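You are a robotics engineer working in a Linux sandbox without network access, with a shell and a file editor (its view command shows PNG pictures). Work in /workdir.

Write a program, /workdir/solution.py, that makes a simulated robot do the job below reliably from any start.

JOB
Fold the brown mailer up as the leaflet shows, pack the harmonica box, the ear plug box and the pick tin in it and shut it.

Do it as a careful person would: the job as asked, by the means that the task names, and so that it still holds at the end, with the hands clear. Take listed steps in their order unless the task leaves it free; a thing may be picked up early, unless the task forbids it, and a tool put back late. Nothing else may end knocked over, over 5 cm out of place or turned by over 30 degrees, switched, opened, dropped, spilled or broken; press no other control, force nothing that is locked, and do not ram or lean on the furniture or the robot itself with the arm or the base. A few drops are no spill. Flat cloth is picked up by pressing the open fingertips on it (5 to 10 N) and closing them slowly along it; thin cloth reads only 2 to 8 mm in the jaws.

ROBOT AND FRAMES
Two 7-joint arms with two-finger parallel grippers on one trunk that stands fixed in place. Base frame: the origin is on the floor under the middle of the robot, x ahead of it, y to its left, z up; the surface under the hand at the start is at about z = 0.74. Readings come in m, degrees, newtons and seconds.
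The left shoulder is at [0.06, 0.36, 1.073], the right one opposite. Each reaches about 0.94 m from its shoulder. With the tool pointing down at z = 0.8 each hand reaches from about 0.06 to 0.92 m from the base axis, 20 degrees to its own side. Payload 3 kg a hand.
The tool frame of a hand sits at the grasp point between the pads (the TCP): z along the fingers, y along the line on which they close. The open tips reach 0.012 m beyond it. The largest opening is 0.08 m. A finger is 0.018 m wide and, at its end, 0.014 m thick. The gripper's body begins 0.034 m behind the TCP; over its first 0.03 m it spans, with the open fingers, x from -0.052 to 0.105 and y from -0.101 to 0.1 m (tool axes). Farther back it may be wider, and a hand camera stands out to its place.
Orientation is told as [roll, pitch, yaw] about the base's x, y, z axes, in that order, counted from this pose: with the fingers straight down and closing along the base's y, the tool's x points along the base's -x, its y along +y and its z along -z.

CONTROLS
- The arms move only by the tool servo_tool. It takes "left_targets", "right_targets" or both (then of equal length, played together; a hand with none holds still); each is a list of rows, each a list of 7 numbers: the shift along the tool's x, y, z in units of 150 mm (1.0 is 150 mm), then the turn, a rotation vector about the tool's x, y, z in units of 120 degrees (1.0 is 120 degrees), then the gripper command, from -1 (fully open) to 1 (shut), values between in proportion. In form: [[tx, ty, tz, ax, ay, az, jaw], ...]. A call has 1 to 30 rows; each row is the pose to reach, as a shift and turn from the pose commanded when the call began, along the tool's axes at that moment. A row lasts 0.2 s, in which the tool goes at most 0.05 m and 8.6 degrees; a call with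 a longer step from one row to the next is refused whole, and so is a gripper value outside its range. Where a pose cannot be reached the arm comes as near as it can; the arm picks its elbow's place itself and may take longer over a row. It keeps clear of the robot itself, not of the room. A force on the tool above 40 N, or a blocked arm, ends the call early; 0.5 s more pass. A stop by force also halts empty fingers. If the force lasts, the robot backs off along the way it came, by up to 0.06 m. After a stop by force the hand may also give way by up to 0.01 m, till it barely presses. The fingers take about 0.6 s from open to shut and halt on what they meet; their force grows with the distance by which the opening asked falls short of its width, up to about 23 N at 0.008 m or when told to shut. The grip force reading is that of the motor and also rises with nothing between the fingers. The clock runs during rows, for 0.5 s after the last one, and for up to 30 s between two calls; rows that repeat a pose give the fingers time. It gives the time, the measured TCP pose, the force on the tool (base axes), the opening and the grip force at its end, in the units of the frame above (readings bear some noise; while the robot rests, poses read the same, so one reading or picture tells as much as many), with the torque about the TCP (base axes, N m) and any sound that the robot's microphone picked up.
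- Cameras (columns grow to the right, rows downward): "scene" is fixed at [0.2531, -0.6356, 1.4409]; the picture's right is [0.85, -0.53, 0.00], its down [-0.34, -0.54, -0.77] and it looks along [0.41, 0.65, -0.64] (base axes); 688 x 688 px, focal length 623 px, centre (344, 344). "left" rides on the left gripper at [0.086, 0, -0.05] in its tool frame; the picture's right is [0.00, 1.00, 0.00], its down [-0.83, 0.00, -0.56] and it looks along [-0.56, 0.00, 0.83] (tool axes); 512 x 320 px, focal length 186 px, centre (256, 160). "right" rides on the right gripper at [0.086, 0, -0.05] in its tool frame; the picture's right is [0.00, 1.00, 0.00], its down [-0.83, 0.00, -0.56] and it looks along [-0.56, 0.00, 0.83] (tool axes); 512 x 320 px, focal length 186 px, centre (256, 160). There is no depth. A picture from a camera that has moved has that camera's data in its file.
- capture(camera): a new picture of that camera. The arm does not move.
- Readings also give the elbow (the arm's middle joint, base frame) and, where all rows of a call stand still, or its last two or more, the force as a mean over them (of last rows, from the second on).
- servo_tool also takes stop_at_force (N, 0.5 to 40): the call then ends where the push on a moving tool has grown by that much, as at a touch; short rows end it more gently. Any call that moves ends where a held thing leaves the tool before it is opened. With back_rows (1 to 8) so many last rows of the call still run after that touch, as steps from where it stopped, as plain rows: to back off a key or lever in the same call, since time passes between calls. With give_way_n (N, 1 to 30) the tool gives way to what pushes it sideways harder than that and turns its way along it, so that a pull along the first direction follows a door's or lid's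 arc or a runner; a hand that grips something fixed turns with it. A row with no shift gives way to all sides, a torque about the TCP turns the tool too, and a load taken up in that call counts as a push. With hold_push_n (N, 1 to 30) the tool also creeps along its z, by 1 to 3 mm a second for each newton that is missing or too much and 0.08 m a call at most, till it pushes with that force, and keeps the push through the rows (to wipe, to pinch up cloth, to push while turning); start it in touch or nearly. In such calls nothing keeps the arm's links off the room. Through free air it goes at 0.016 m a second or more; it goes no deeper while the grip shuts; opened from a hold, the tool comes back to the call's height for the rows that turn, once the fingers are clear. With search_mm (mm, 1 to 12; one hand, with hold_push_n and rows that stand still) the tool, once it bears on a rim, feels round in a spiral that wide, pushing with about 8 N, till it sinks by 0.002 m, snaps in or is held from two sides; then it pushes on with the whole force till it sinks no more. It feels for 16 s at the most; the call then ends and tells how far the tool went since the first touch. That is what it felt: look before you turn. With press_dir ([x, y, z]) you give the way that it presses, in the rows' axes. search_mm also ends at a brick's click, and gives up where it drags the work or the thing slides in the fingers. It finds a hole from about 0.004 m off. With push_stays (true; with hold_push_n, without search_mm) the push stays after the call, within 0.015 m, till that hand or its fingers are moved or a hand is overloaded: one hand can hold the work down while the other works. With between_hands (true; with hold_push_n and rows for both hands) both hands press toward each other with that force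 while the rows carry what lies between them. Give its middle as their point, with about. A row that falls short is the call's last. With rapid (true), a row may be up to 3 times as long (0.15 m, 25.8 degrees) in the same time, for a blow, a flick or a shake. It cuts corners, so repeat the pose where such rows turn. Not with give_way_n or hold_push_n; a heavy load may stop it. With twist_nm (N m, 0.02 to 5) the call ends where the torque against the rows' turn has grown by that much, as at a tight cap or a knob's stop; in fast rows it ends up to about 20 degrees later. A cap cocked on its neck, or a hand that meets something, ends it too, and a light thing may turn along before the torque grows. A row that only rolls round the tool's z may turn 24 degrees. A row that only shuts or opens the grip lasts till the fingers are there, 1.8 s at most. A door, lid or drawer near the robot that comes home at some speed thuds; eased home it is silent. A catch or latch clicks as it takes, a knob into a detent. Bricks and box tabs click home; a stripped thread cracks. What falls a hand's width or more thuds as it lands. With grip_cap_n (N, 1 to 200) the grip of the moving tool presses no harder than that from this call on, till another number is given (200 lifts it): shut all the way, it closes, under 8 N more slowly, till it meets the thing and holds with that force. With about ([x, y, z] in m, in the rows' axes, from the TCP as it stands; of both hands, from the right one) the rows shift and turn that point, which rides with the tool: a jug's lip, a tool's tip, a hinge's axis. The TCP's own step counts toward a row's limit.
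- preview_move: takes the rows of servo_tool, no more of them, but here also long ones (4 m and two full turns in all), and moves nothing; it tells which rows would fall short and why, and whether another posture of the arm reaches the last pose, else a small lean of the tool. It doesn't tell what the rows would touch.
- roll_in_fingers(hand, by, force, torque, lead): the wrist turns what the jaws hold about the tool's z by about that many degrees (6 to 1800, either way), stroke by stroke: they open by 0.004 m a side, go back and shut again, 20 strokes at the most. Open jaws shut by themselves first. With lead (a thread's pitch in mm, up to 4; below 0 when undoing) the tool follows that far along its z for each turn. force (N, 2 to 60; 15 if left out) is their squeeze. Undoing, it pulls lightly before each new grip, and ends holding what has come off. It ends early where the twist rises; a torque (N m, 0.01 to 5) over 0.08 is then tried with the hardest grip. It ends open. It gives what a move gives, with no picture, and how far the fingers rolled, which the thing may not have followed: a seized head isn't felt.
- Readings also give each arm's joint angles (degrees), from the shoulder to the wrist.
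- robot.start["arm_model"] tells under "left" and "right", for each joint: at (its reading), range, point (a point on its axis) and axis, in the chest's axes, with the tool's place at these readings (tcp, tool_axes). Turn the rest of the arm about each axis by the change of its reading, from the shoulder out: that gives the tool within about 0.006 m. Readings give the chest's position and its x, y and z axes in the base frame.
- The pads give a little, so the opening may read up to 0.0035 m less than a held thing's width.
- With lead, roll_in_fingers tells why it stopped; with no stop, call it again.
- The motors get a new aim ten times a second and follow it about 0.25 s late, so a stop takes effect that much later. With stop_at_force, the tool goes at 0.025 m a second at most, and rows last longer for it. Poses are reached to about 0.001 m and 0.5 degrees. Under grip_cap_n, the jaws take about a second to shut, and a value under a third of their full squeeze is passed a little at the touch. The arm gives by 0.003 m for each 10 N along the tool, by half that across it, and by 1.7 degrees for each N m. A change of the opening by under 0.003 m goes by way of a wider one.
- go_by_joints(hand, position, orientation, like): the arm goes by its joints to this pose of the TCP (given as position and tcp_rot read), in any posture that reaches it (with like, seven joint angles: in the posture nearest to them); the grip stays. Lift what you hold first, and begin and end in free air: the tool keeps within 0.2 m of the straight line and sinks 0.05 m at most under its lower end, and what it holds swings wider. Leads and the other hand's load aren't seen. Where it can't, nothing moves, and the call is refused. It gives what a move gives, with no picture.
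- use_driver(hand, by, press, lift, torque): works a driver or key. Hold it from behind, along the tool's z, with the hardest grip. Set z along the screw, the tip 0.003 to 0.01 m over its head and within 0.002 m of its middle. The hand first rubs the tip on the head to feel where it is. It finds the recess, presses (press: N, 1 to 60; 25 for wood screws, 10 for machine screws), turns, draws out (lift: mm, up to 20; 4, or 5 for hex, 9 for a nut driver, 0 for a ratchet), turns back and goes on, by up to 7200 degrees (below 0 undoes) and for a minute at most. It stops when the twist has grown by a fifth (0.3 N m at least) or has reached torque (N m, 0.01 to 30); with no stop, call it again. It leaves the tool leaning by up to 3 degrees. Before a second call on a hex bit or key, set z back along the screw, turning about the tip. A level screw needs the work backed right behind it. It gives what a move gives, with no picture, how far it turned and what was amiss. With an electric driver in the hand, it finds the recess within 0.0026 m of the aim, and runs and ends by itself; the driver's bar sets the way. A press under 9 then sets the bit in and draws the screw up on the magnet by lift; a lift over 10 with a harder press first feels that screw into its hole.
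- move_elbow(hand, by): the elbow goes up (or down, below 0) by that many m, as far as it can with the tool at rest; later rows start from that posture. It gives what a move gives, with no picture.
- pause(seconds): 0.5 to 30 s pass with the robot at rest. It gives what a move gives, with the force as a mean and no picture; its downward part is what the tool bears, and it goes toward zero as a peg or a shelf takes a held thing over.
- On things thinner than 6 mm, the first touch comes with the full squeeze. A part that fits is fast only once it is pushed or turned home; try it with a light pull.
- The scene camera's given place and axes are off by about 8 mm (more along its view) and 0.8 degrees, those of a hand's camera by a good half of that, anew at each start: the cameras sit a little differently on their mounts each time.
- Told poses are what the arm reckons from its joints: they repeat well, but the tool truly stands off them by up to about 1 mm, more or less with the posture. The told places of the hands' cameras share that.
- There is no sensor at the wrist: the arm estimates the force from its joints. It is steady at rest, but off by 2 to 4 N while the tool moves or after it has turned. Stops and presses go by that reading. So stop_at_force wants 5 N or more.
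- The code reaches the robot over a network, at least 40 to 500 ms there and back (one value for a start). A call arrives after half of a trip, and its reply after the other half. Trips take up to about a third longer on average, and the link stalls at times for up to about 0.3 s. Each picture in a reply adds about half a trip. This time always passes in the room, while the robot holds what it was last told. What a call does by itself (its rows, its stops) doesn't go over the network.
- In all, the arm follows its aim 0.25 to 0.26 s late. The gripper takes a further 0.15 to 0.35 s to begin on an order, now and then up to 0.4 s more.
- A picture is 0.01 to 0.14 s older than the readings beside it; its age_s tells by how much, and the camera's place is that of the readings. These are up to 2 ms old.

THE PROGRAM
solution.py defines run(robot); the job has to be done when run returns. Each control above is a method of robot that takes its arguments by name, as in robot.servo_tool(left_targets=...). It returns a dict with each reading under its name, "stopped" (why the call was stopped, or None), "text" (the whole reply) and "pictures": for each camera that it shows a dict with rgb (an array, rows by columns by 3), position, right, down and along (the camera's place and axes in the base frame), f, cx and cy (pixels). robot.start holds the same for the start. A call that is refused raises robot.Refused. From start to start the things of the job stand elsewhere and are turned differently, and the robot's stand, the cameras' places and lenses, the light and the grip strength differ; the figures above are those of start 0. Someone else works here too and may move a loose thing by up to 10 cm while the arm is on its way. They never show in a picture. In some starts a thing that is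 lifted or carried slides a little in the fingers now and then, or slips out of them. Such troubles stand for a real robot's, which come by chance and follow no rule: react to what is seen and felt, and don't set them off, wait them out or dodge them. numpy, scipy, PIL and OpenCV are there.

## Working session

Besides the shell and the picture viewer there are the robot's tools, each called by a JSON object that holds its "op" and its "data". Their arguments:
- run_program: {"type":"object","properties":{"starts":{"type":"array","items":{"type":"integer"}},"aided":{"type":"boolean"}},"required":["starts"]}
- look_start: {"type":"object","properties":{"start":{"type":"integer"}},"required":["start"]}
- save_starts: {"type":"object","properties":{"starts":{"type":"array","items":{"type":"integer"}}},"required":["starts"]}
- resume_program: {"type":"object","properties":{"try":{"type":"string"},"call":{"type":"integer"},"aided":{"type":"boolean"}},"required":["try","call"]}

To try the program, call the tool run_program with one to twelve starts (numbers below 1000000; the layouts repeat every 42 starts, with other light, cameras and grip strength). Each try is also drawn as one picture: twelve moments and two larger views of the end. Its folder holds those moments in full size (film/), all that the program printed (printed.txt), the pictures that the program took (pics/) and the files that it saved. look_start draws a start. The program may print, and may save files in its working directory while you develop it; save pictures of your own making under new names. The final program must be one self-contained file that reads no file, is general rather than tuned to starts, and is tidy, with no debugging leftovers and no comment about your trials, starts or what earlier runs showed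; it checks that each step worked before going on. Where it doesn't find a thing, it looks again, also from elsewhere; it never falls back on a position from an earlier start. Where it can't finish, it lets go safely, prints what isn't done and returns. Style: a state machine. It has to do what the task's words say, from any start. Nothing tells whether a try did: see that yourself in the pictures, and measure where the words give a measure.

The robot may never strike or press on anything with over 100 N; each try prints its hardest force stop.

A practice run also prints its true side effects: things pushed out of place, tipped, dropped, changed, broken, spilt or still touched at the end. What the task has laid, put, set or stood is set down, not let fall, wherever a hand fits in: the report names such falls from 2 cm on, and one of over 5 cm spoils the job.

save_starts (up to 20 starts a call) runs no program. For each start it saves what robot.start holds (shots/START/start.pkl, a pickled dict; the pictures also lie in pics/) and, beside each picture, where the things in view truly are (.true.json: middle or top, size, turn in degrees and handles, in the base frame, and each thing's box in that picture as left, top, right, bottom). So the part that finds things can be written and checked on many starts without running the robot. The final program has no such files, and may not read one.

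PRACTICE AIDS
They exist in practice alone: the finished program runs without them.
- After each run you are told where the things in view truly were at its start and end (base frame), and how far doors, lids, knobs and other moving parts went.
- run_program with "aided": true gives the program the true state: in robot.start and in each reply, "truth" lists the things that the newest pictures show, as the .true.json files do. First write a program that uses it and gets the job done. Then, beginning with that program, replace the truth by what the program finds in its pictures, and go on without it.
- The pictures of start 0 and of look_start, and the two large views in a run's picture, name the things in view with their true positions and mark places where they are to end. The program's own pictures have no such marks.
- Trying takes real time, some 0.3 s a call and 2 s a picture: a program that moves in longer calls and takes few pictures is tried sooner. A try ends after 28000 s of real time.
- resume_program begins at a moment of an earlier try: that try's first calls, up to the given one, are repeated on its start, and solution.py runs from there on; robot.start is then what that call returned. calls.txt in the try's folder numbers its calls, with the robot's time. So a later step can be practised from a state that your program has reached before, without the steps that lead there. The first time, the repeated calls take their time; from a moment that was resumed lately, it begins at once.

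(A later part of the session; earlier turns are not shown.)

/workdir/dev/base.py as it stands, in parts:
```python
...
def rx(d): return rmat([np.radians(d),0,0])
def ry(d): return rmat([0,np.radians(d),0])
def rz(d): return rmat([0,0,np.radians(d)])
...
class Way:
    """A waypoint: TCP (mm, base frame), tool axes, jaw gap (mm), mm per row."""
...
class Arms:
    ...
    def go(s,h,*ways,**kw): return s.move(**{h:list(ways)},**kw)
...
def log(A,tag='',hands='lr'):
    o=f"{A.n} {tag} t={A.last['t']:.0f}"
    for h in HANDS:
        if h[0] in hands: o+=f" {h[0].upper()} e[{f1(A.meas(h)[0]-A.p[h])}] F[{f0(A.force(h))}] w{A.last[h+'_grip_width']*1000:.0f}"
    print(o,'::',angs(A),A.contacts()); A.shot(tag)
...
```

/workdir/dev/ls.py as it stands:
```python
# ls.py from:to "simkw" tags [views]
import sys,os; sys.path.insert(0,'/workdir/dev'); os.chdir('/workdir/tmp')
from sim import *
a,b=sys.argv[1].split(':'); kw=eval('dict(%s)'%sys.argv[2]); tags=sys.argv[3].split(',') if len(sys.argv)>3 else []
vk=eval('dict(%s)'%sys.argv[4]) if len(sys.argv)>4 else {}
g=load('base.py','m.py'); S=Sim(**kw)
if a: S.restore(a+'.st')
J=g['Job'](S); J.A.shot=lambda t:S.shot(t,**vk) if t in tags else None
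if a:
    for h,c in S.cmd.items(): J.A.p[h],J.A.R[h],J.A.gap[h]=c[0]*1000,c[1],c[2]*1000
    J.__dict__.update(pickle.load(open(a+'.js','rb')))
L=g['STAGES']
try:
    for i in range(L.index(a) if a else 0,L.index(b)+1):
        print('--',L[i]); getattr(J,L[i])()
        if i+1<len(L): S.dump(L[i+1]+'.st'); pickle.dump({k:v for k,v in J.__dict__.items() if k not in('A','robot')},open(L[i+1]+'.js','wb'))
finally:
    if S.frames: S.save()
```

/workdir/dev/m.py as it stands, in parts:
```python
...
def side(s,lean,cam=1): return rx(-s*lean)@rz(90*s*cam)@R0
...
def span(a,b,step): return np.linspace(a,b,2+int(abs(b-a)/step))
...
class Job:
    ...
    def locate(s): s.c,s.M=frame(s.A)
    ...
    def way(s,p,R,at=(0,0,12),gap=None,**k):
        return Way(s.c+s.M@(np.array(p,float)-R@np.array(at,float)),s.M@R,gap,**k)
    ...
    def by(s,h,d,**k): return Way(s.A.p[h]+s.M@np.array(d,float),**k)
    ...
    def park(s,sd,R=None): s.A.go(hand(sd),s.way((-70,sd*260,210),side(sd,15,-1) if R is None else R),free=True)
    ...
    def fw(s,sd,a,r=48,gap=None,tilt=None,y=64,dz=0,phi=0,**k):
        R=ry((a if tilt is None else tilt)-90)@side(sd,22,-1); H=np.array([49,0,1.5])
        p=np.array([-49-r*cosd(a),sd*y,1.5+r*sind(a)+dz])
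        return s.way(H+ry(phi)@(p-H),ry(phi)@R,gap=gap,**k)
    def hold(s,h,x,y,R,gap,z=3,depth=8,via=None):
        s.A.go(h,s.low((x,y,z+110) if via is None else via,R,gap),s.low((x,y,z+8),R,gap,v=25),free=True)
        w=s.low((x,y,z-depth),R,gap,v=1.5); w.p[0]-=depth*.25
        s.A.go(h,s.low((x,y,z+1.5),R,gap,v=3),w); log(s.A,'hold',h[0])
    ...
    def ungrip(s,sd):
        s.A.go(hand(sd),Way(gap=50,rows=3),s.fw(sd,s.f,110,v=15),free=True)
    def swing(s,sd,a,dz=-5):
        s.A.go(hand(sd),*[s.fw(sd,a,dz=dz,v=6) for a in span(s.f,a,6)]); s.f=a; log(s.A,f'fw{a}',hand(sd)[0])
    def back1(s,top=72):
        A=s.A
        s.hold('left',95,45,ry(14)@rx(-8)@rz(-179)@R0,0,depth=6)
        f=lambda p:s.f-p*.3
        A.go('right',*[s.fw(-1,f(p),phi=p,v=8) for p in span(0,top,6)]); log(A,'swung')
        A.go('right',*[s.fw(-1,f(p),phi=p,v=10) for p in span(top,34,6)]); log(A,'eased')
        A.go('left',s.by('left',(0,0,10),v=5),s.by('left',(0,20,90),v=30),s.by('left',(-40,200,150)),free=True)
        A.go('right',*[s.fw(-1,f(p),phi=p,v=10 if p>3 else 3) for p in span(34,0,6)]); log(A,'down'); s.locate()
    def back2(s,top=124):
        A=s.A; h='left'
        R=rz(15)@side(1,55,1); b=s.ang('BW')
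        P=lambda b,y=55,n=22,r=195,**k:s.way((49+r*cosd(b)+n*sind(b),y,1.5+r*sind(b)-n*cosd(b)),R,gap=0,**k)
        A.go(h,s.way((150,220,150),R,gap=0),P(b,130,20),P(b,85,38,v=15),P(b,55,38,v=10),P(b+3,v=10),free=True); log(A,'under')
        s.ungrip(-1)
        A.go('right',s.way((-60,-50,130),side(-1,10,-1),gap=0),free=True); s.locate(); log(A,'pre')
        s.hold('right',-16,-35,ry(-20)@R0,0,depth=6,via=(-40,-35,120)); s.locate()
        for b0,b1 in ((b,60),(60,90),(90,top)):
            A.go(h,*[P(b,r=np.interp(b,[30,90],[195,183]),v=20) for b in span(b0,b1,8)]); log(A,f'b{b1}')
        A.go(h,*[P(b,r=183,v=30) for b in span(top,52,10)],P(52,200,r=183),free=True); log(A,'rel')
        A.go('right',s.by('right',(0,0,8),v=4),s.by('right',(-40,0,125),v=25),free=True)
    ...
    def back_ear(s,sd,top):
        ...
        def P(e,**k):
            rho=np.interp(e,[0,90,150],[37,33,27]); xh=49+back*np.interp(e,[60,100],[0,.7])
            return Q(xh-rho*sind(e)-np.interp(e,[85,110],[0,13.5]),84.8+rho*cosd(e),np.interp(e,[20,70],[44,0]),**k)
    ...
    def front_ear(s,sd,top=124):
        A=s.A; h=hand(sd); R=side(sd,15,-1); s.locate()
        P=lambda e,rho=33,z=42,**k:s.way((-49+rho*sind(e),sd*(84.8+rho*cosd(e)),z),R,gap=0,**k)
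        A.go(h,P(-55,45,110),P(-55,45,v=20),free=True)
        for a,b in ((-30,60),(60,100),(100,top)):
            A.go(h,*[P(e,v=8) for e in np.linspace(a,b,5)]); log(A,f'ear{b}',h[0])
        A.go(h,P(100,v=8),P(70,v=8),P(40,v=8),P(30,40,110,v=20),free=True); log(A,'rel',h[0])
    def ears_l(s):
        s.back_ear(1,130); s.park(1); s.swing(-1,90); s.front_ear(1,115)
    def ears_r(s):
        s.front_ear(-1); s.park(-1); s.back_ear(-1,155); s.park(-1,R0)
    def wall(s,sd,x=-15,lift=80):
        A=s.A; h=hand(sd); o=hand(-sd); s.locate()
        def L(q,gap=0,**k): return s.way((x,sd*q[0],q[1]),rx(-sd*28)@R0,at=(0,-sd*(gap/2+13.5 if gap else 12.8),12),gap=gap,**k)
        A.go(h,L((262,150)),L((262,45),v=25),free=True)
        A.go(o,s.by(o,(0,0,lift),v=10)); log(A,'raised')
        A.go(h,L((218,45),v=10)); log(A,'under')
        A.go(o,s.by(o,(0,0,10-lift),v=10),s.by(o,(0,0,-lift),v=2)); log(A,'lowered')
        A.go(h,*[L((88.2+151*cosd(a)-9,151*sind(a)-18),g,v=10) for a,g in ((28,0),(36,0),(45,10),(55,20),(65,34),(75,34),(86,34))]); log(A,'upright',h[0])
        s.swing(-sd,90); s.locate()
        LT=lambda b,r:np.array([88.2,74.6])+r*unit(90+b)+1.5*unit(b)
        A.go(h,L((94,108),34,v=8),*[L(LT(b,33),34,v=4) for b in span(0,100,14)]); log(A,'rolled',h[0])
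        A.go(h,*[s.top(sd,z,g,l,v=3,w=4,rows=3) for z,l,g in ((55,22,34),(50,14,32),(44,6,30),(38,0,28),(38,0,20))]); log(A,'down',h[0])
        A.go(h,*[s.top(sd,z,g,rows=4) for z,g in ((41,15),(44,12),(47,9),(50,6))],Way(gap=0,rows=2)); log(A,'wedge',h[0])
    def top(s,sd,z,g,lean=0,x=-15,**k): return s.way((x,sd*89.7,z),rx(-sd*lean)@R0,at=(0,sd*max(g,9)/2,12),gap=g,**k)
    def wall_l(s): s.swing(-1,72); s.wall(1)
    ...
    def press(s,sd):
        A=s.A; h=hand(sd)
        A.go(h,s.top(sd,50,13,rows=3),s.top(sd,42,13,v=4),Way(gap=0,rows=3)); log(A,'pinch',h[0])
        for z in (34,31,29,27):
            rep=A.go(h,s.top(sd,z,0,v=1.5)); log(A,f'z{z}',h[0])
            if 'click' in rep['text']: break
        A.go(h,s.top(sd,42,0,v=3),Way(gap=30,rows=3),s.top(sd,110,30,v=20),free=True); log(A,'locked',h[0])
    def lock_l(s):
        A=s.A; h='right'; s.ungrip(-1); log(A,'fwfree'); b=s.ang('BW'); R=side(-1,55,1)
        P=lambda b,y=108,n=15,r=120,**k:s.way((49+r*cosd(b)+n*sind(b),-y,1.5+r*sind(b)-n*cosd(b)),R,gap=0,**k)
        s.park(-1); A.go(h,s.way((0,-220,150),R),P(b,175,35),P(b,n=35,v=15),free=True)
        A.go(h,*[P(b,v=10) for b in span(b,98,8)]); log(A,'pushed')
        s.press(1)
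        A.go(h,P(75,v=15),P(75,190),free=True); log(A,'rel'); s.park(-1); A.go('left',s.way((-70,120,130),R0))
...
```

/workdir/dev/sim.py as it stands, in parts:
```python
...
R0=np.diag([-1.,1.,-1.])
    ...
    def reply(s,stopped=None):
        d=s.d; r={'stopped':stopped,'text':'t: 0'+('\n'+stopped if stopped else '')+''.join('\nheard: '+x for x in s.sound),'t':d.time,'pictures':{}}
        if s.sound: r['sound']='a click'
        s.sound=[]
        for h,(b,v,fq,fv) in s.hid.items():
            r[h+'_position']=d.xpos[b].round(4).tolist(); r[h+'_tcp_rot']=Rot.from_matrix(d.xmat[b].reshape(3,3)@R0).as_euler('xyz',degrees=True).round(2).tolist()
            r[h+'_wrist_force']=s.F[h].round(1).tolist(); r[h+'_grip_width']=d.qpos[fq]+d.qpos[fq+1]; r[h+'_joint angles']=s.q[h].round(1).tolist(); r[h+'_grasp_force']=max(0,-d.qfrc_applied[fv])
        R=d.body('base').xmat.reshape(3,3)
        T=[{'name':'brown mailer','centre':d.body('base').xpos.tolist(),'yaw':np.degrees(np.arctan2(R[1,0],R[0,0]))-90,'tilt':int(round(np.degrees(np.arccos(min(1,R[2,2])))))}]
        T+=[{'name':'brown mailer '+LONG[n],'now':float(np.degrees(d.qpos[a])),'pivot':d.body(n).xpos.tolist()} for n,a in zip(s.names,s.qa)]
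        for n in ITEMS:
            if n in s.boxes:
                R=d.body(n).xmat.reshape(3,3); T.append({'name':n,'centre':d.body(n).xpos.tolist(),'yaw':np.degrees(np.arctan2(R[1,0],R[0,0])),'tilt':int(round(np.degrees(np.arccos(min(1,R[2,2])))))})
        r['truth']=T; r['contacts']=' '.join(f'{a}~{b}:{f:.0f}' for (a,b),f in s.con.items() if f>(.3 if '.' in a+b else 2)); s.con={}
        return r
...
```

View /workdir/v/a.png

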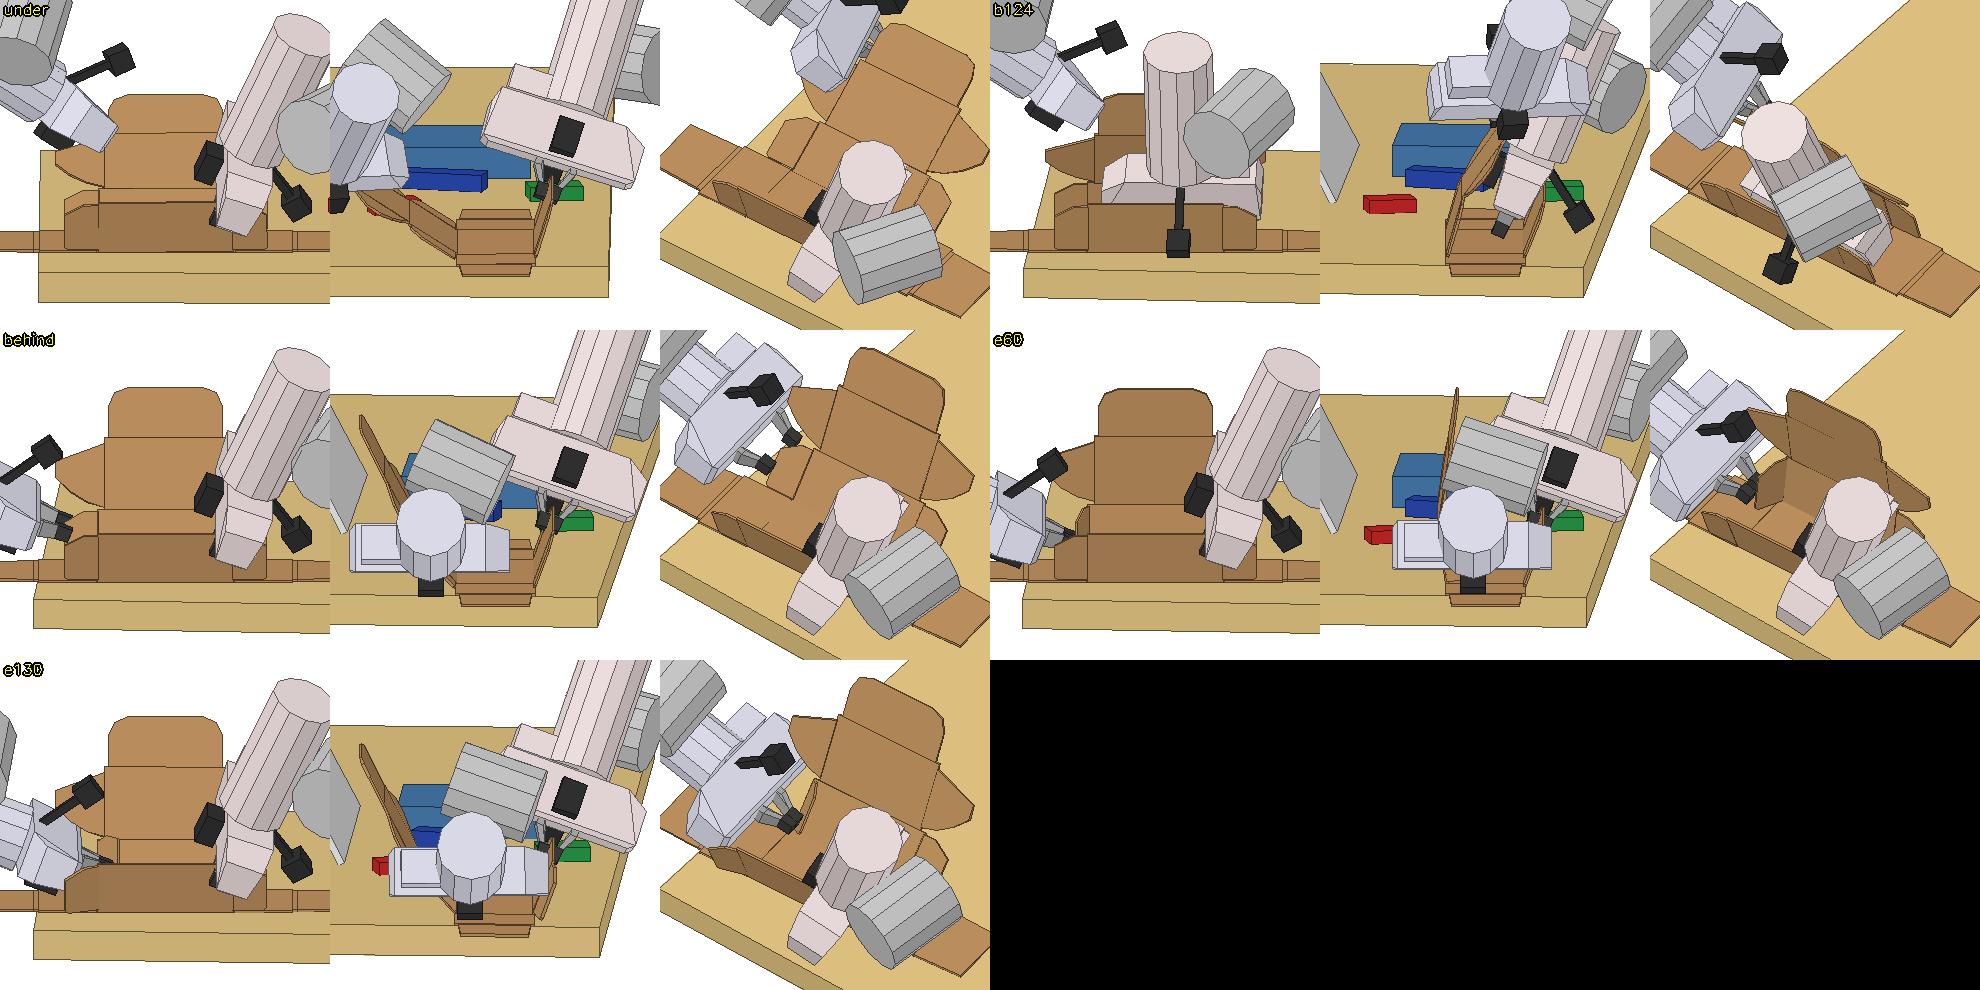

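```bash
cd /workdir; python3 - <<'EOF'
s=open('dev/m.py').read()
s=s.replace("""        A.go('right',s.way((-60,-50,130),side(-1,10,-1),gap=0),free=True); s.locate(); log(A,'pre')
        s.hold('right',-16,-35,ry(-20)@R0,0,depth=6,via=(-40,-35,120)); s.locate()""","""        s.locate(); s.hold('right',12,-147,side(-1,22,-1),30,depth=7); s.locate()""")
s=s.replace("def back2(s,top=124)","def back2(s,top=142)").replace("R=rz(15)@side(1,55,1)","R=rz(8)@side(1,55,1)").replace("P(b,85,38,v=15),P(b,55,38,v=10)","P(b,85,34,v=15),P(b,55,34,v=10)")
s=s.replace("s.back_ear(1,130); s.park(1); s.swing(-1,90); s.front_ear(1,115)","s.swing(-1,90); s.front_ear(1,108); s.park(1); s.swing(-1,76); s.back_ear(1,130); s.park(1,R0)")
open('dev/m.py','w').write(s)
s=open('dev/sim.py').read()
s=s.replace("if f>(.3 if '.' in a+b else 2))","if f>(.3 if '.' in a+b else 2) and not ('.tip' in a+b and f>9))")
open('dev/sim.py','w').write(s)
EOF
python3 dev/ls.py back2:lock_l "start=1,pose=(.5,.27,0)" X,b142,upright,wedge,pushed | cut -c1-230
```

```text
-- back2
2 under t=71 L e[0.0 0.1 -0.0] F[0 0 -0] w-2 R e[0.0 -0.0 -0.0] F[-0 -0 -0] w3 :: FW=72 BW=32 | 499 269 742 y1 t0 TF~l.rootp:1 LW~l.body:1
5 hold t=77 R e[1.1 0.0 6.7] F[2 0 18] w30 :: FW=71 BW=32 RT=2 | 499 270 741 y0 t0 TF~l.rootp:0
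6 b60 t=79 L e[0.2 0.3 0.0] F[0 0 0] w-2 R e[0.4 -0.1 6.7] F[1 -0 18] w30 :: FW=71 BW=57 LID=5 RO=2 RT=2 | 499 270 744 y0 t2 TF~l.rootp:1
7 b90 t=81 L e[0.2 0.2 0.0] F[1 0 0] w-2 R e[0.1 -0.1 6.7] F[0 -0 18] w30 :: FW=71 BW=84 LID=7 RO=2 RT=2 | 499 270 745 y0 t3 TF~l.rootp:1 TF~l.tipp:1
8 b142 t=85 L e[0.1 -0.0 0.1] F[0 0 0] w-2 R e[-0.0 -0.1 6.7] F[-0 -0 18] w30 :: FW=71 BW=135 LID=7 RT=2 RW=-14 | 498 269 741 y0 t0 TF~l.tipp:1 RW~r.blk:3
9 rel t=88 L e[0.0 -0.0 -0.0] F[0 0 -0] w-2 R e[0.3 -0.2 6.7] F[0 -0 18] w30 :: FW=71 BW=127 LID=4 RT=2 RW=-14 | 498 269 741 y0 t0 TF~l.tipp:0 RW~r.blk:2
-- grip_r
NOTE 11 ['stopped in row 11 (right hand): force; commanded pose']
NOTE 12 ['stopped in row 11 (right hand): force; commanded pose']
NOTE 13 ['stopped in row 14 (right hand): force; commanded pose']
NOTE 14 ['stopped in row 17 (right hand): force; commanded pose']
BLOCKED RW~r.blk:2 RW~r.body:48 RW~r.tipp:1 RW~r.tipm:1 LID~r.tipm:1 LID~r.body:12 LBE~base:129 RBE~base:129 LBE~LO:24 RBE~RO:25
```

View /workdir/v/a.png

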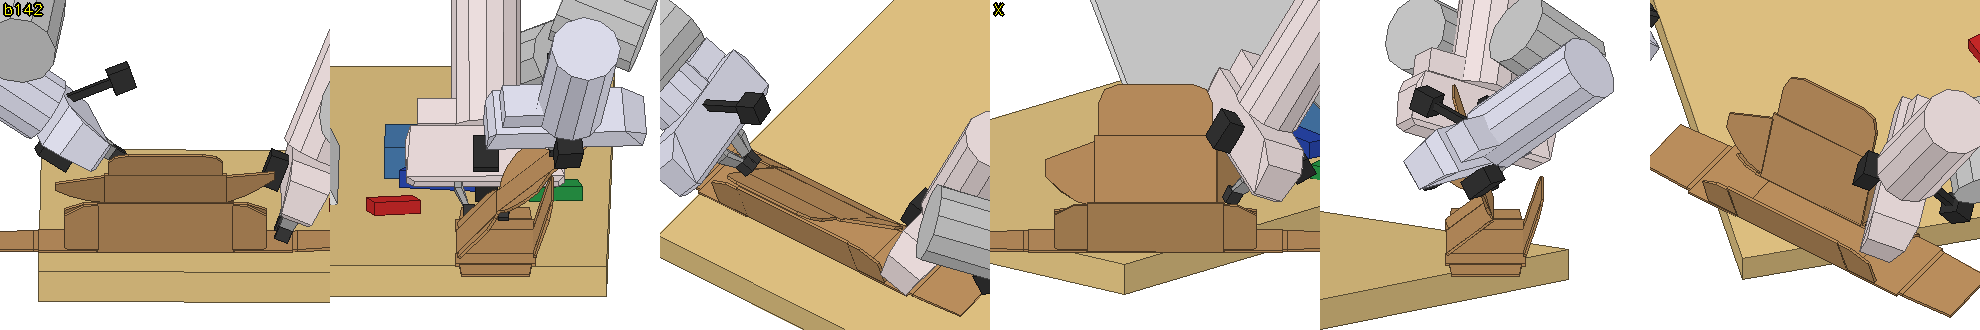

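```bash
cd /workdir; python3 - <<'EOF'
s=open('dev/m.py').read()
s=s.replace("s.hold('right',12,-147,side(-1,22,-1),30,depth=7)","s.hold('right',5,-182,side(-1,15,-1),40,depth=7)")
s=s.replace("def back1(s,top=72)","def back1(s,top=88)").replace("s.f-p*.3","s.f-p*.4").replace("95,45,ry(14)@rx(-8)","98,52,ry(20)@rx(-8)").replace("span(top,34,6)","span(top,44,6)").replace("span(34,0,6)","span(44,0,6)")
open('dev/m.py','w').write(s)
EOF
python3 dev/ls.py back1:lock_l "start=1,pose=(.5,.27,0)" X,swung,upright,wedge,pushed | cut -c1-200 | sed 's/ F\[[^]]*\]//g'
```

```text
-- back1
2 hold t=46 L e[0.6 0.0 5.5] w-2 :: FW=72 | 499 269 742 y1 t0 
4 swung t=52 L e[0.2 -0.1 5.5] w-2 R e[-0.7 -0.2 -0.3] w2 :: FW=38 BW=87 | 546 269 791 y1 t87 
5 eased t=56 L e[0.0 0.1 5.6] w-2 R e[-0.4 -0.5 0.0] w2 :: FW=55 BW=43 | 512 269 776 y1 t44 
7 down t=63 L e[0.0 -0.1 -0.0] w-2 R e[0.0 0.1 -0.0] w3 :: FW=71 BW=33 | 499 271 743 y1 t1 
-- back2
9 under t=73 L e[0.1 0.0 -0.0] w-2 R e[0.0 0.1 -0.0] w3 :: FW=71 BW=41 | 499 271 743 y1 t1 TF~l.rootp:1
12 hold t=79 R e[0.4 -0.0 6.4] w40 :: FW=71 BW=40 | 499 271 742 y0 t0 TF~l.rootp:1
13 b60 t=81 L e[0.2 0.3 0.0] w-2 R e[-0.2 -0.0 6.4] w40 :: FW=71 BW=59 LID=3 | 499 270 744 y0 t2 TF~l.rootp:1
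14 b90 t=83 L e[0.2 0.4 0.1] w-2 R e[-0.3 -0.0 6.4] w40 :: FW=71 BW=84 LID=7 RO=3 | 498 270 746 y1 t3 TF~l.rootp:2 TF~l.tipp:2
15 b142 t=87 L e[0.1 -0.0 0.1] w-2 R e[-0.3 0.1 6.4] w40 :: FW=71 BW=134 LID=7 | 494 271 741 y2 t0 TF~l.tipp:2 TF~l.rootp:2
16 rel t=90 L e[-0.0 -0.0 -0.0] w-2 R e[-0.3 -0.0 6.4] w40 :: FW=71 BW=63 | 494 270 741 y3 t0 TF~l.tipp:1 TF~l.rootp:1 TF~l.body:1
-- grip_r
19 grip t=95 R e[-0.1 0.0 -0.0] w3 :: FW=71 BW=63 | 494 270 741 y3 t0 RI~r.tipp:8
20 fw71.08156022205775 t=96 R e[-0.4 0.0 4.7] w2 :: FW=71 BW=62 | 494 270 741 y3 t0 
-- ears_l
21 fw90 t=97 R e[-0.1 0.0 4.9] w3 :: FW=90 BW=62 | 494 271 741 y3 t0 
23 ear60 t=106 L e[-0.3 0.5 -0.1] w-2 :: FW=90 BW=62 LFE=80 | 494 271 741 y2 t0 LFE~l.rootp:2 LFE~l.tipp:2
24 ear100 t=107 L e[0.0 1.0 0.0] w-2 :: FW=90 BW=62 LFE=127 | 494 271 741 y3 t0 LFE~l.tipp:1 LFE~l.tipm:2
25 ear108 t=108 L e[0.2 1.1 0.0] w-2 :: FW=90 BW=62 LFE=135 | 494 271 741 y3 t0 LFE~l.tipm:1 LFE~l.rootm:1
26 rel t=111 L e[-0.0 -0.0 0.0] w-2 :: FW=90 BW=62 LFE=73 | 494 271 741 y3 t0 LFE~l.tipm:2 LFE~l.rootm:1
28 fw76 t=113 R e[-0.2 0.4 4.3] w3 :: FW=76 BW=62 LFE=73 | 494 271 741 y3 t0 
30 behind t=120 L e[-0.0 -0.0 -0.0] w44 :: FW=76 BW=62 LFE=72 | 494 271 741 y3 t0 
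31 e30 t=123 L e[0.7 0.9 -0.0] w35 :: FW=76 BW=98 LFE=72 LBE=21 | 493 271 742 y3 t0 LBE~l.tipm:3
32 e60 t=124 L e[1.5 5.6 0.4] w12 :: FW=76 BW=95 LFE=72 LBE=47 | 493 269 742 y3 t0 LW~l.cam:1 LBE~LO:12 LBE~l.tipp:8
33 e90 t=125 L e[1.9 8.5 0.2] w12 :: FW=78 BW=93 LFE=72 LBE=56 | 497 261 742 y-1 t1 LBE~LO:3
34 e120 t=126 L e[0.0 0.7 0.2] w-2 :: FW=77 BW=76 LFE=72 LBE=102 | 498 261 741 y-2 t0 LBE~LO:3
35 e130 t=127 L e[0.0 0.7 0.2] w-2 :: FW=77 BW=71 LFE=72 LBE=109 | 497 262 741 y-2 t0 LBE~l.tipm:1
36 rel t=130 L e[0.0 -0.0 -0.0] w-2 :: FW=76 BW=62 LFE=72 LBE=57 | 495 268 741 y2 t0 LBE~l.tipm:1
-- wall_l
38 fw72 t=134 R e[0.1 -0.9 4.2] w2 :: FW=72 BW=61 LFE=72 LBE=57 | 495 269 741 y2 t0 
40 raised t=138 L e[0.0 0.0 0.0] w-2 R e[-0.0 -0.0 -0.2] w2 :: FW=36 BW=54 LFE=72 LBE=56 | 483 274 791 y5 t36 
41 under t=139 L e[0.7 2.6 0.0] w-2 R e[-0.8 -2.7 0.1] w2 :: FW=30 BW=51 LFE=72 LBE=56 LO=-9 LT=11 LI=31 | 479 268 785 y3 t42 LI~l.tipm:4 LI~l.rootm:8
42 lowered t=142 L e[0.1 0.7 0.0] w-2 R e[-0.2 -0.6 2.9] w3 :: FW=72 BW=63 LFE=72 LBE=56 LO=8 LT=8 LI=23 | 494 271 741 y3 t0 LI~l.rootm:4 LI~l.tipm:2
43 upright t=145 L e[-0.1 0.4 0.1] w34 :: FW=72 BW=54 LFE=85 LBE=82 LO=79 LT=7 LI=21 | 493 271 741 y3 t0 LI~l.tipm:1
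44 fw90 t=147 R e[-0.5 0.7 2.7] w3 :: FW=90 BW=55 LFE=88 LBE=82 LO=78 LT=7 LI=22 | 494 271 741 y2 t0 LI~l.tipm:1
45 rolled t=151 L e[0.1 -0.3 1.0] w34 :: FW=90 BW=56 LFE=89 LBE=88 LO=87 LT=95 LI=29 | 495 270 741 y2 t0 LI~l.tipm:5 LFE~LI:2
46 down t=155 L e[0.0 -0.8 0.5] w20 :: FW=90 BW=57 LFE=90 LBE=90 LO=90 LT=106 LI=57 | 495 270 741 y2 t0 LFE~LO:3 LI~l.tipm:3 LFE~LT:4
47 wedge t=159 L e[0.0 -0.4 -1.5] w9 :: FW=90 BW=58 LFE=89 LBE=89 LO=89 LT=94 LI=87 RO=3 | 495 273 747 y2 t3 LFE~LT:3 LI~base:6 LFE~LI:10 LBE~LI:5 RBE~RO:5
-- lock_l
48 fwfree t=161 L e[0.0 0.0 -0.2] w9 R e[-0.0 -0.0 -0.0] w50 :: FW=87 BW=58 LFE=89 LBE=89 LO=89 LT=95 LI=86 | 492 271 751 y2 t3 LI~base:5 LFE~LI:8 LBE~LO:2 LBE~LI:5 RBE~RO:4 RFE~r.
52 pushed t=173 L e[-1.2 0.2 -0.5] w9 R e[1.2 -0.3 0.3] w-2 :: FW=84 BW=74 LID=31 LFE=89 LBE=89 LO=90 LT=94 LI=87 RW=25 | 493 271 751 y-0 t2 LI~base:5 LFE~LI:5 LBE~LI:5 LFE~LT:5 R
53 pinch t=175 L e[-0.4 0.5 1.0] w10 :: FW=84 BW=75 LID=24 LFE=89 LBE=89 LO=90 LT=91 LI=90 RW=15 | 492 268 746 y-2 t5 LFE~LT:4 LFE~LI:3 RW~r.tipm:4 LBE~LT:5 LBE~LI:3 RW~r.rootm:0 RW~r.body:1
54 z34 t=176 L e[2.3 -0.3 7.4] w9 :: FW=84 BW=75 LID=27 LFE=89 LBE=89 LO=89 LT=92 LI=89 RW=23 | 495 269 744 y-1 t3 LFE~LT:2 LFE~LI:4 RW~r.tipm:2 LBE~LT:7 LBE~LI:5 TF~l.l7:0
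55 z31 t=177 L e[3.8 0.0 8.5] w9 :: FW=85 BW=75 LID=30 LFE=89 LBE=89 LO=89 LT=93 LI=87 RW=29 | 496 270 742 y0 t1 LFE~LT:3 LFE~LI:5 TF~l.l7:1 RW~r.tipm:4 LBE~LT:13 LBE~LI:9
56 z29 t=177 L e[3.5 0.8 8.0] w9 :: FW=85 BW=75 LID=31 LFE=89 LBE=90 LO=89 LT=94 LI=87 RW=35 | 497 271 741 y2 t0 LFE~LT:3 LFE~LI:5 RW~r.tipm:2 LBE~LT:13 LBE~LI:9 LI~base:10
57 z27 t=178 L e[3.3 1.1 7.2] w9 :: FW=85 BW=75 LID=25 LFE=89 LBE=89 LO=89 LT=94 LI=86 RW=47 | 499 271 741 y2 t0 LFE~LI:4 RW~r.tipm:3 LBE~LT:11 LBE~LI:8 LI~base:5
58 locked t=181 L e[0.0 0.1 -0.0] w30 :: FW=73 BW=74 LID=10 LFE=77 LBE=71 LO=47 LT=56 LI=46 RW=21 | 459 256 741 y-2 t0 LI~base:4 LFE~LI:5 LBE~LT:8 LBE~LI:5 RW~r.tipm:2 LBE~LO:2 TF~r.cam:2
59 rel t=183 L e[0.0 0.0 -0.0] w30 R e[-0.0 0.0 -0.0] w-2 :: FW=71 BW=62 LID=10 LFE=73 LBE=58 LO=41 LT=55 LI=45 RW=21 | 459 258 741 y-1 t0 RW~r.body:1
```

View /workdir/v/a.png

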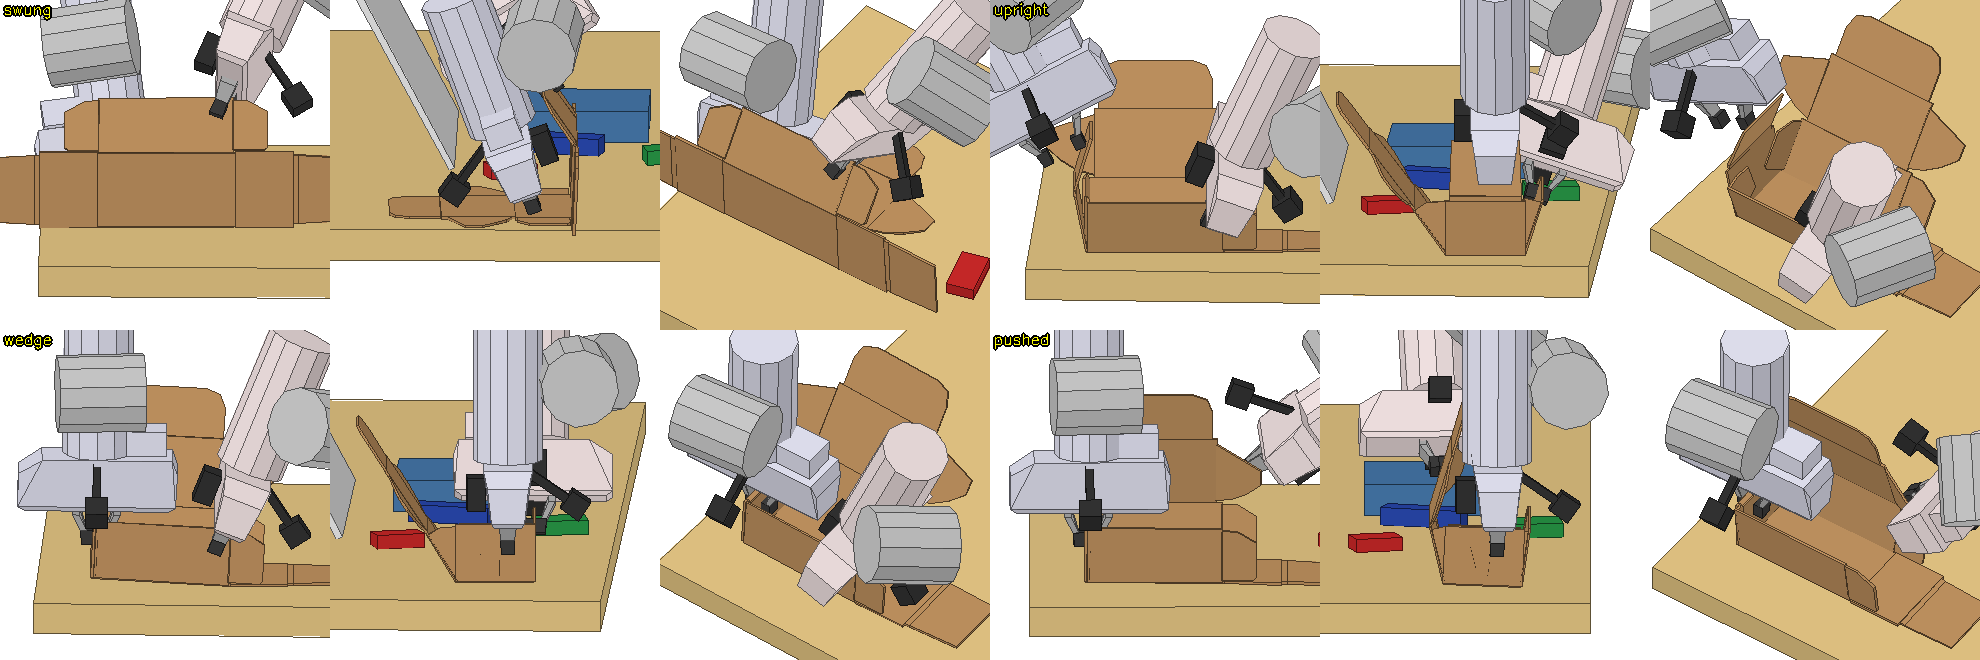

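```bash
cd /workdir; cat runs/042*/log.txt | cut -c1-130 | head -14; python3 - <<'EOF'
s=open('dev/m.py').read()
s=s.replace("s.park(1); s.swing(-1,76); s.back_ear(1,130)","s.park(1); s.back_ear(1,130)")
s=s.replace("""        A.go(h,L((262,150)),L((262,45),v=25),free=True)
        A.go(o,s.by(o,(0,0,lift),v=10)); log(A,'raised')
        A.go(h,L((218,45),v=10)); log(A,'under')
        A.go(o,s.by(o,(0,0,10-lift),v=10),s.by(o,(0,0,-lift),v=2)); log(A,'lowered')""","""        A.go(h,L((262,150)),L((262,38),v=25),free=True)
        w=s.fw(-sd,s.f); H=s.c+s.M@[0,-sd*pivot,0]
        T=lambda t,**k:Way(H+s.M@rx(sd*t)@s.M.T@(w.p-H),s.M@rx(sd*t)@s.M.T@w.R,**k)
        A.go(o,T(0),T(12,w=3)); log(A,'raised')
        A.go(h,L((218,38),v=10)); log(A,'under')
        A.go(o,T(0,w=3),s.fw(-sd,s.f,dz=-5,v=2)); log(A,'lowered')""").replace("x=-15,lift=80","x=-15,pivot=135").replace("lift=70","pivot=90")
s=s.replace("""Way(gap=0,rows=2)); log(A,'wedge',h[0])""","""Way(gap=0,rows=2)); log(A,'wedge',h[0])
        A.go(h,s.top(sd,44,0,v=3),s.top(sd,44,13,rows=3)); log(A,'loose',h[0])""")
s=s.replace("""A=s.A; h='right'; s.ungrip(-1); log(A,'fwfree');""","""A=s.A; h='right'; A.go('left',s.top(1,35,13,v=3),s.top(1,28,13,v=1.5)); log(A,'palm'); s.ungrip(-1); log(A,'fwfree');""")
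s=s.replace("""A.go(h,s.top(sd,50,13,rows=3),s.top(sd,42,13,v=4),Way(gap=0,rows=3)); log(A,'pinch',h[0])
        for z in (34,31,29,27):""","""A.go(h,s.top(sd,32,13,v=4),Way(gap=0,rows=3)); log(A,'pinch',h[0])
        for z in (26,23,21,19.5):""").replace("A.go(h,s.top(sd,42,0,v=3),Way(gap=30","A.go(h,s.top(sd,30,0,v=3),Way(gap=30")
open('dev/m.py','w').write(s)
EOF
cat > dev/mk.sh <<'EOF'
cd /workdir; (cat dev/base.py dev/m.py; echo "FROM,TO='$1','$2'") > solution.py
EOF
cat > dev/last.sh <<'EOF'
cd /workdir; for d in $(ls -dv runs/* | tail -${2:-1}); do echo == $d; cat $d/log.txt | sed 's/ F\[[^]]*\]//g; s/ t=[0-9]*//' | cut -c1-${3:-170} | tail -n ${1:-60}; done
EOF
sh dev/mk.sh look0 lock_l
```

```text
3 z78 tab 80.1 2.8 t=128 L e[0.4 0.4 0.0] F[-1 -1 5] w0 :: FW=89 LFE=90 LO=90 LT=70 LI=109 | 623 136 742 y0 t0 
4 z76 tab 80.3 2.8 t=129 L e[0.2 0.1 1.7] F[-2 -1 8] w0 :: FW=78 LFE=89 LO=90 LT=70 LI=109 | 623 136 741 y0 t0 
5 z74 tab 80.1 2.8 t=130 L e[0.3 0.1 3.2] F[-3 -1 10] w0 :: FW=78 LFE=89 LO=90 LT=70 LI=109 | 623 136 741 y0 t0 
6 z72 tab 80.1 2.8 t=131 L e[0.4 0.4 4.4] F[-5 -0 14] w0 :: FW=78 LFE=89 LO=90 LT=70 LI=109 | 623 135 741 y0 t0 
7 z70 tab 80.1 2.8 t=132 L e[0.6 0.3 6.3] F[-4 2 16] w0 :: FW=78 LFE=90 LO=90 LT=70 LI=109 | 623 135 741 y0 t0 
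8 z68 tab 80.1 2.8 t=133 L e[0.8 -0.1 7.8] F[-6 2 19] w0 :: FW=78 LFE=90 LO=90 LT=70 LI=109 | 623 135 741 y0 t0 
9 z66 tab 80.0 2.8 t=134 L e[0.9 -0.3 9.6] F[-6 2 20] w0 :: FW=78 LFE=90 LO=90 LT=69 LI=109 | 623 135 741 y0 t0 
10 up 80.0 2.8 t=135 L e[0.2 -0.0 -0.5] F[0 -3 3] w0 :: FW=78 LFE=89 LO=90 LT=70 LI=109 | 623 135 742 y0 t0 
NOTE 11 ['right hand OOR: row 6 (row 6: the arm would meet the other arm; short by 0.012 m and 0.0 degrees)', 'stopped in row 7 (r
```

{"op": "run_program", "data": {"starts": [22], "aided": true}}

```text
start 22: the program ran to its end; ended at 59 s after 19 calls; force stops 0; side effects: mailer front is still touched; mailer back is still touched; picture: runs/045_start22/film.png
truly, at the start (base frame, m): brown mailer middle [0.574, 0.203, 0.741], turned -90.0 degrees; harmonica box middle [0.663, -0.144, 0.751], turned 8.0 degrees; brown mailer inside top [0.578, 0.203, 0.743], turned -90.0 degrees; ear plug box middle [0.507, -0.151, 0.749], turned 92.0 degrees; pick tin middle [0.694, 0.009, 0.748], turned -120.0 degrees; brown mailer front wall middle [0.489, 0.204, 0.741], turned to -0.0 degrees (shut 90.0, open 0.0); brown mailer left front ear middle [0.49, 0.31, 0.741], turned to -0.0 degrees (shut 90.0, open 0.0); brown mailer left outer wall middle [0.574, 0.328, 0.741], turned to -0.0 degrees (shut 90.0, open 0.0); brown mailer right front ear middle [0.49, 0.097, 0.741], turned to -0.0 degrees (shut 90.0, open 0.0); brown mailer back wall middle [0.66, 0.203, 0.741], turned to -0.0 degrees (shut 90.0, open 0.0); folded blue baby shirt middle [0.645, -0.295, 0.77], turned -89.0 degrees; brown mailer left wall top middle [0.574, 0.368, 0.741], turned to -0.0 degrees (shut 90.0, open 0.0); brown mailer right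 inner wall middle [0.574, 0.0, 0.741], turned to 0.0 degrees (shut 90.0, open 0.0); brown mailer right outer wall middle [0.574, 0.078, 0.741], turned to -0.0 degrees (shut 90.0, open 0.0); brown mailer left back ear middle [0.658, 0.31, 0.741], turned to 0.0 degrees (shut 90.0, open 0.0); folded grey baby shirt middle [0.653, -0.292, 0.75], turned -91.0 degrees
truly, at the end (base frame, m): brown mailer middle [0.621, 0.203, 0.79], turned -89.0 degrees; harmonica box middle [0.663, -0.144, 0.751], turned 8.0 degrees; brown mailer inside top [0.623, 0.203, 0.786], turned -89.0 degrees; ear plug box middle [0.507, -0.151, 0.749], turned 92.0 degrees; pick tin middle [0.694, 0.009, 0.748], turned -120.0 degrees; brown mailer right front ear middle [0.633, 0.096, 0.868], turned to -1.2 degrees (shut 90.0, open 0.0); brown mailer back wall middle [0.665, 0.204, 0.742], turned to 81.2 degrees (shut 90.0, open 0.0); brown mailer left back ear middle [0.661, 0.31, 0.742], turned to 0.3 degrees (shut 90.0, open 0.0); brown mailer front wall middle [0.632, 0.203, 0.869], turned to 40.6 degrees (shut 90.0, open 0.0); brown mailer lid middle [0.748, 0.205, 0.742], turned to 0.9 degrees (shut 90.0, open 0.0); brown mailer left outer wall middle [0.618, 0.328, 0.79], turned to 0.0 degrees (shut 90.0, open 0.0); brown mailer right outer wall middle [0.623, 0.078, 0.79], turned to 0.1 degrees (shut 90.0, open 0.0); brown mailer left wall top middle [0.617, 0.367, 0.79], turned to -0.0 degrees (shut 90.0, open 0.0); brown mailer left front ear middle [0.629, 0.309, 0.868], turned to -1.2 degrees (shut 90.0, open 0.0); brown mailer right wall top middle [0.624, 0.038, 0.79], turned to -0.0 degrees (shut 90.0, open 0.0); brown mailer right back ear middle [0.665, 0.097, 0.742], turned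 to 0.1 degrees (shut 90.0, open 0.0)
truly, parts that move: brown mailer front wall turns from 90 (shut) to 0 (open) degrees: -0 at the start, -0 to 135.7 on the way, 40.6 at the end; brown mailer left front ear turns from 90 (shut) to 0 (open) degrees: -0 at the start, -1.9 to -0 on the way, -1.2 at the end; brown mailer left outer wall turns from 90 (shut) to 0 (open) degrees: -0 at the start, -0 to -0 on the way, 0 at the end; brown mailer right front ear turns from 90 (shut) to 0 (open) degrees: -0 at the start, -1.9 to -0 on the way, -1.2 at the end; brown mailer back wall turns from 90 (shut) to 0 (open) degrees: -0 at the start, -0 to 81.2 on the way, 81.2 at the end; brown mailer left wall top turns from 90 (shut) to 0 (open) degrees: -0 at the start, -0 to -0 on the way, -0 at the end; brown mailer right inner wall turns from 90 (shut) to 0 (open) degrees: 0 at the start, 0 to 0 on the way, -0 at the end; brown mailer right outer wall turns from 90 (shut) to 0 (open) degrees: -0 at the start, -0 to 0.1 on the way, 0.1 at the end
```

```bash
cd /workdir; sh dev/last.sh 80
```

```text
== runs/045_start22
-- look0
FW=-0 BW=-0 LID=-0 LFE=-0 LBE=0 RFE=-0 LO=-0 LT=-0 LI=-0 RO=-0 LW=0 | 574 203 741 y0 t0
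-- front
5 hold L e[2.4 -0.3 8.0] w50 ::  | 574 203 741 y0 t0 
7 touch L e[3.1 -0.2 7.8] w50 R e[-2.9 -0.2 -0.1] w0 ::  | 575 203 741 y0 t0 
8 lift L e[3.8 -0.2 7.8] w50 R e[-3.1 -0.5 -1.2] w0 :: FW=33 | 576 203 741 y0 t0 
10 lift2 L e[4.1 -0.2 7.8] w50 R e[-3.7 -0.8 0.3] w0 :: FW=42 | 576 203 741 y1 t0 
11 over L e[4.2 -0.2 7.8] w50 R e[-1.0 0.2 1.1] w0 :: FW=136 LFE=-2 RFE=-2 | 576 203 741 y1 t0 
12 rel L e[4.2 -0.2 7.8] w50 R e[-0.3 -0.3 0.1] w0 :: FW=70 | 576 203 741 y1 t0 
14 grip R e[-0.3 -0.0 0.3] w3 :: FW=69 | 576 203 741 y1 t0 
-- back1
17 hold L e[1.7 -0.6 4.6] w0 :: FW=69 | 577 203 742 y0 t0 
NOTE 19 ['right hand OOR: row 1 (row 1: the arm is stretched; short by 0.006 m and 1.0 degrees)']
```

{"op": "run_program", "data": {"starts": [19], "aided": true}}

```text
start 19: the program ran to its end; ended at 16 s after 6 calls; force stops 0; side effects: mailer is still touched; picture: runs/046_start19/film.png
truly, at the start (base frame, m): brown mailer middle [0.442, 0.202, 0.741], turned -86.0 degrees; harmonica box middle [0.482, -0.132, 0.751], turned -141.0 degrees; brown mailer inside top [0.446, 0.203, 0.743], turned -86.0 degrees; ear plug box middle [0.372, -0.117, 0.749], turned 46.0 degrees; pick tin middle [0.594, -0.089, 0.748], turned 37.0 degrees; mailer leaflet middle [0.746, -0.233, 0.873], turned -91.0 degrees; folded blue baby shirt middle [0.495, -0.295, 0.77], turned -89.0 degrees; folded grey baby shirt middle [0.503, -0.292, 0.75], turned -91.0 degrees; brown mailer left lid wing middle [0.603, 0.317, 0.741], turned to 0.0 degrees (shut 90.0, open 0.0); brown mailer lid middle [0.611, 0.214, 0.741], turned to -0.0 degrees (shut 90.0, open 0.0); brown mailer left back ear middle [0.519, 0.314, 0.741], turned to 0.0 degrees (shut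 90.0, open 0.0); brown mailer back wall middle [0.528, 0.208, 0.741], turned to -0.0 degrees (shut 90.0, open 0.0); brown mailer tuck flap middle [0.691, 0.219, 0.741], turned to -0.0 degrees (shut 90.0, open 0.0); brown mailer right inner wall middle [0.456, -0.001, 0.741], turned to 0.0 degrees (shut 90.0, open 0.0); brown mailer right lid wing middle [0.617, 0.11, 0.741], turned to 0.0 degrees (shut 90.0, open 0.0); brown mailer right wall top middle [0.453, 0.038, 0.741], turned to 0.0 degrees (shut 90.0, open 0.0)
truly, at the end (base frame, m): brown mailer middle [0.442, 0.202, 0.741], turned -86.0 degrees; harmonica box middle [0.482, -0.132, 0.751], turned -141.0 degrees; brown mailer inside top [0.446, 0.203, 0.743], turned -86.0 degrees; ear plug box middle [0.372, -0.117, 0.749], turned 46.0 degrees; pick tin middle [0.594, -0.089, 0.748], turned 37.0 degrees; brown mailer back wall middle [0.527, 0.208, 0.741], turned to 0.0 degrees (shut 90.0, open 0.0); brown mailer left outer wall middle [0.433, 0.327, 0.741], turned to 0.0 degrees (shut 90.0, open 0.0); brown mailer left back ear middle [0.518, 0.314, 0.741], turned to 0.0 degrees (shut 90.0, open 0.0); brown mailer front wall middle [0.357, 0.197, 0.742], turned to -0.0 degrees (shut 90.0, open 0.0); brown mailer left wall top middle [0.431, 0.367, 0.742], turned to -0.0 degrees (shut 90.0, open 0.0); brown mailer left front ear middle [0.351, 0.303, 0.742], turned to 0.0 degrees (shut 90.0, open 0.0); brown mailer lid middle [0.611, 0.214, 0.742], turned to -0.0 degrees (shut 90.0, open 0.0); brown mailer right front ear middle [0.365, 0.09, 0.742], turned to -0.0 degrees (shut 90.0, open 0.0); brown mailer left lid wing middle [0.603, 0.317, 0.742], turned to 0.0 degrees (shut 90.0, open 0.0); brown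 mailer left inner wall middle [0.428, 0.406, 0.742], turned to -0.0 degrees (shut 90.0, open 0.0); brown mailer right back ear middle [0.533, 0.102, 0.742], turned to 0.0 degrees (shut 90.0, open 0.0)
truly, parts that move: brown mailer left lid wing turns from 90 (shut) to 0 (open) degrees: 0 at the start, 0 to 0 on the way, 0 at the end; brown mailer lid turns from 90 (shut) to 0 (open) degrees: -0 at the start, -0 to -0 on the way, -0 at the end; brown mailer left back ear turns from 90 (shut) to 0 (open) degrees: 0 at the start, 0 to 0 on the way, 0 at the end; brown mailer back wall turns from 90 (shut) to 0 (open) degrees: -0 at the start, -0 to -0 on the way, 0 at the end; brown mailer tuck flap turns from 90 (shut) to 0 (open) degrees: -0 at the start, -0 to -0 on the way, -0 at the end; brown mailer right inner wall turns from 90 (shut) to 0 (open) degrees: 0 at the start, 0 to 0 on the way, 0 at the end; brown mailer right lid wing turns from 90 (shut) to 0 (open) degrees: 0 at the start, 0 to 0 on the way, 0 at the end; brown mailer right wall top turns from 90 (shut) to 0 (open) degrees: 0 at the start, 0 to 0 on the way, 0 at the end
```

```bash
cd /workdir; sh dev/last.sh 80 | tail -n +10
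```

```text
(no output)
```

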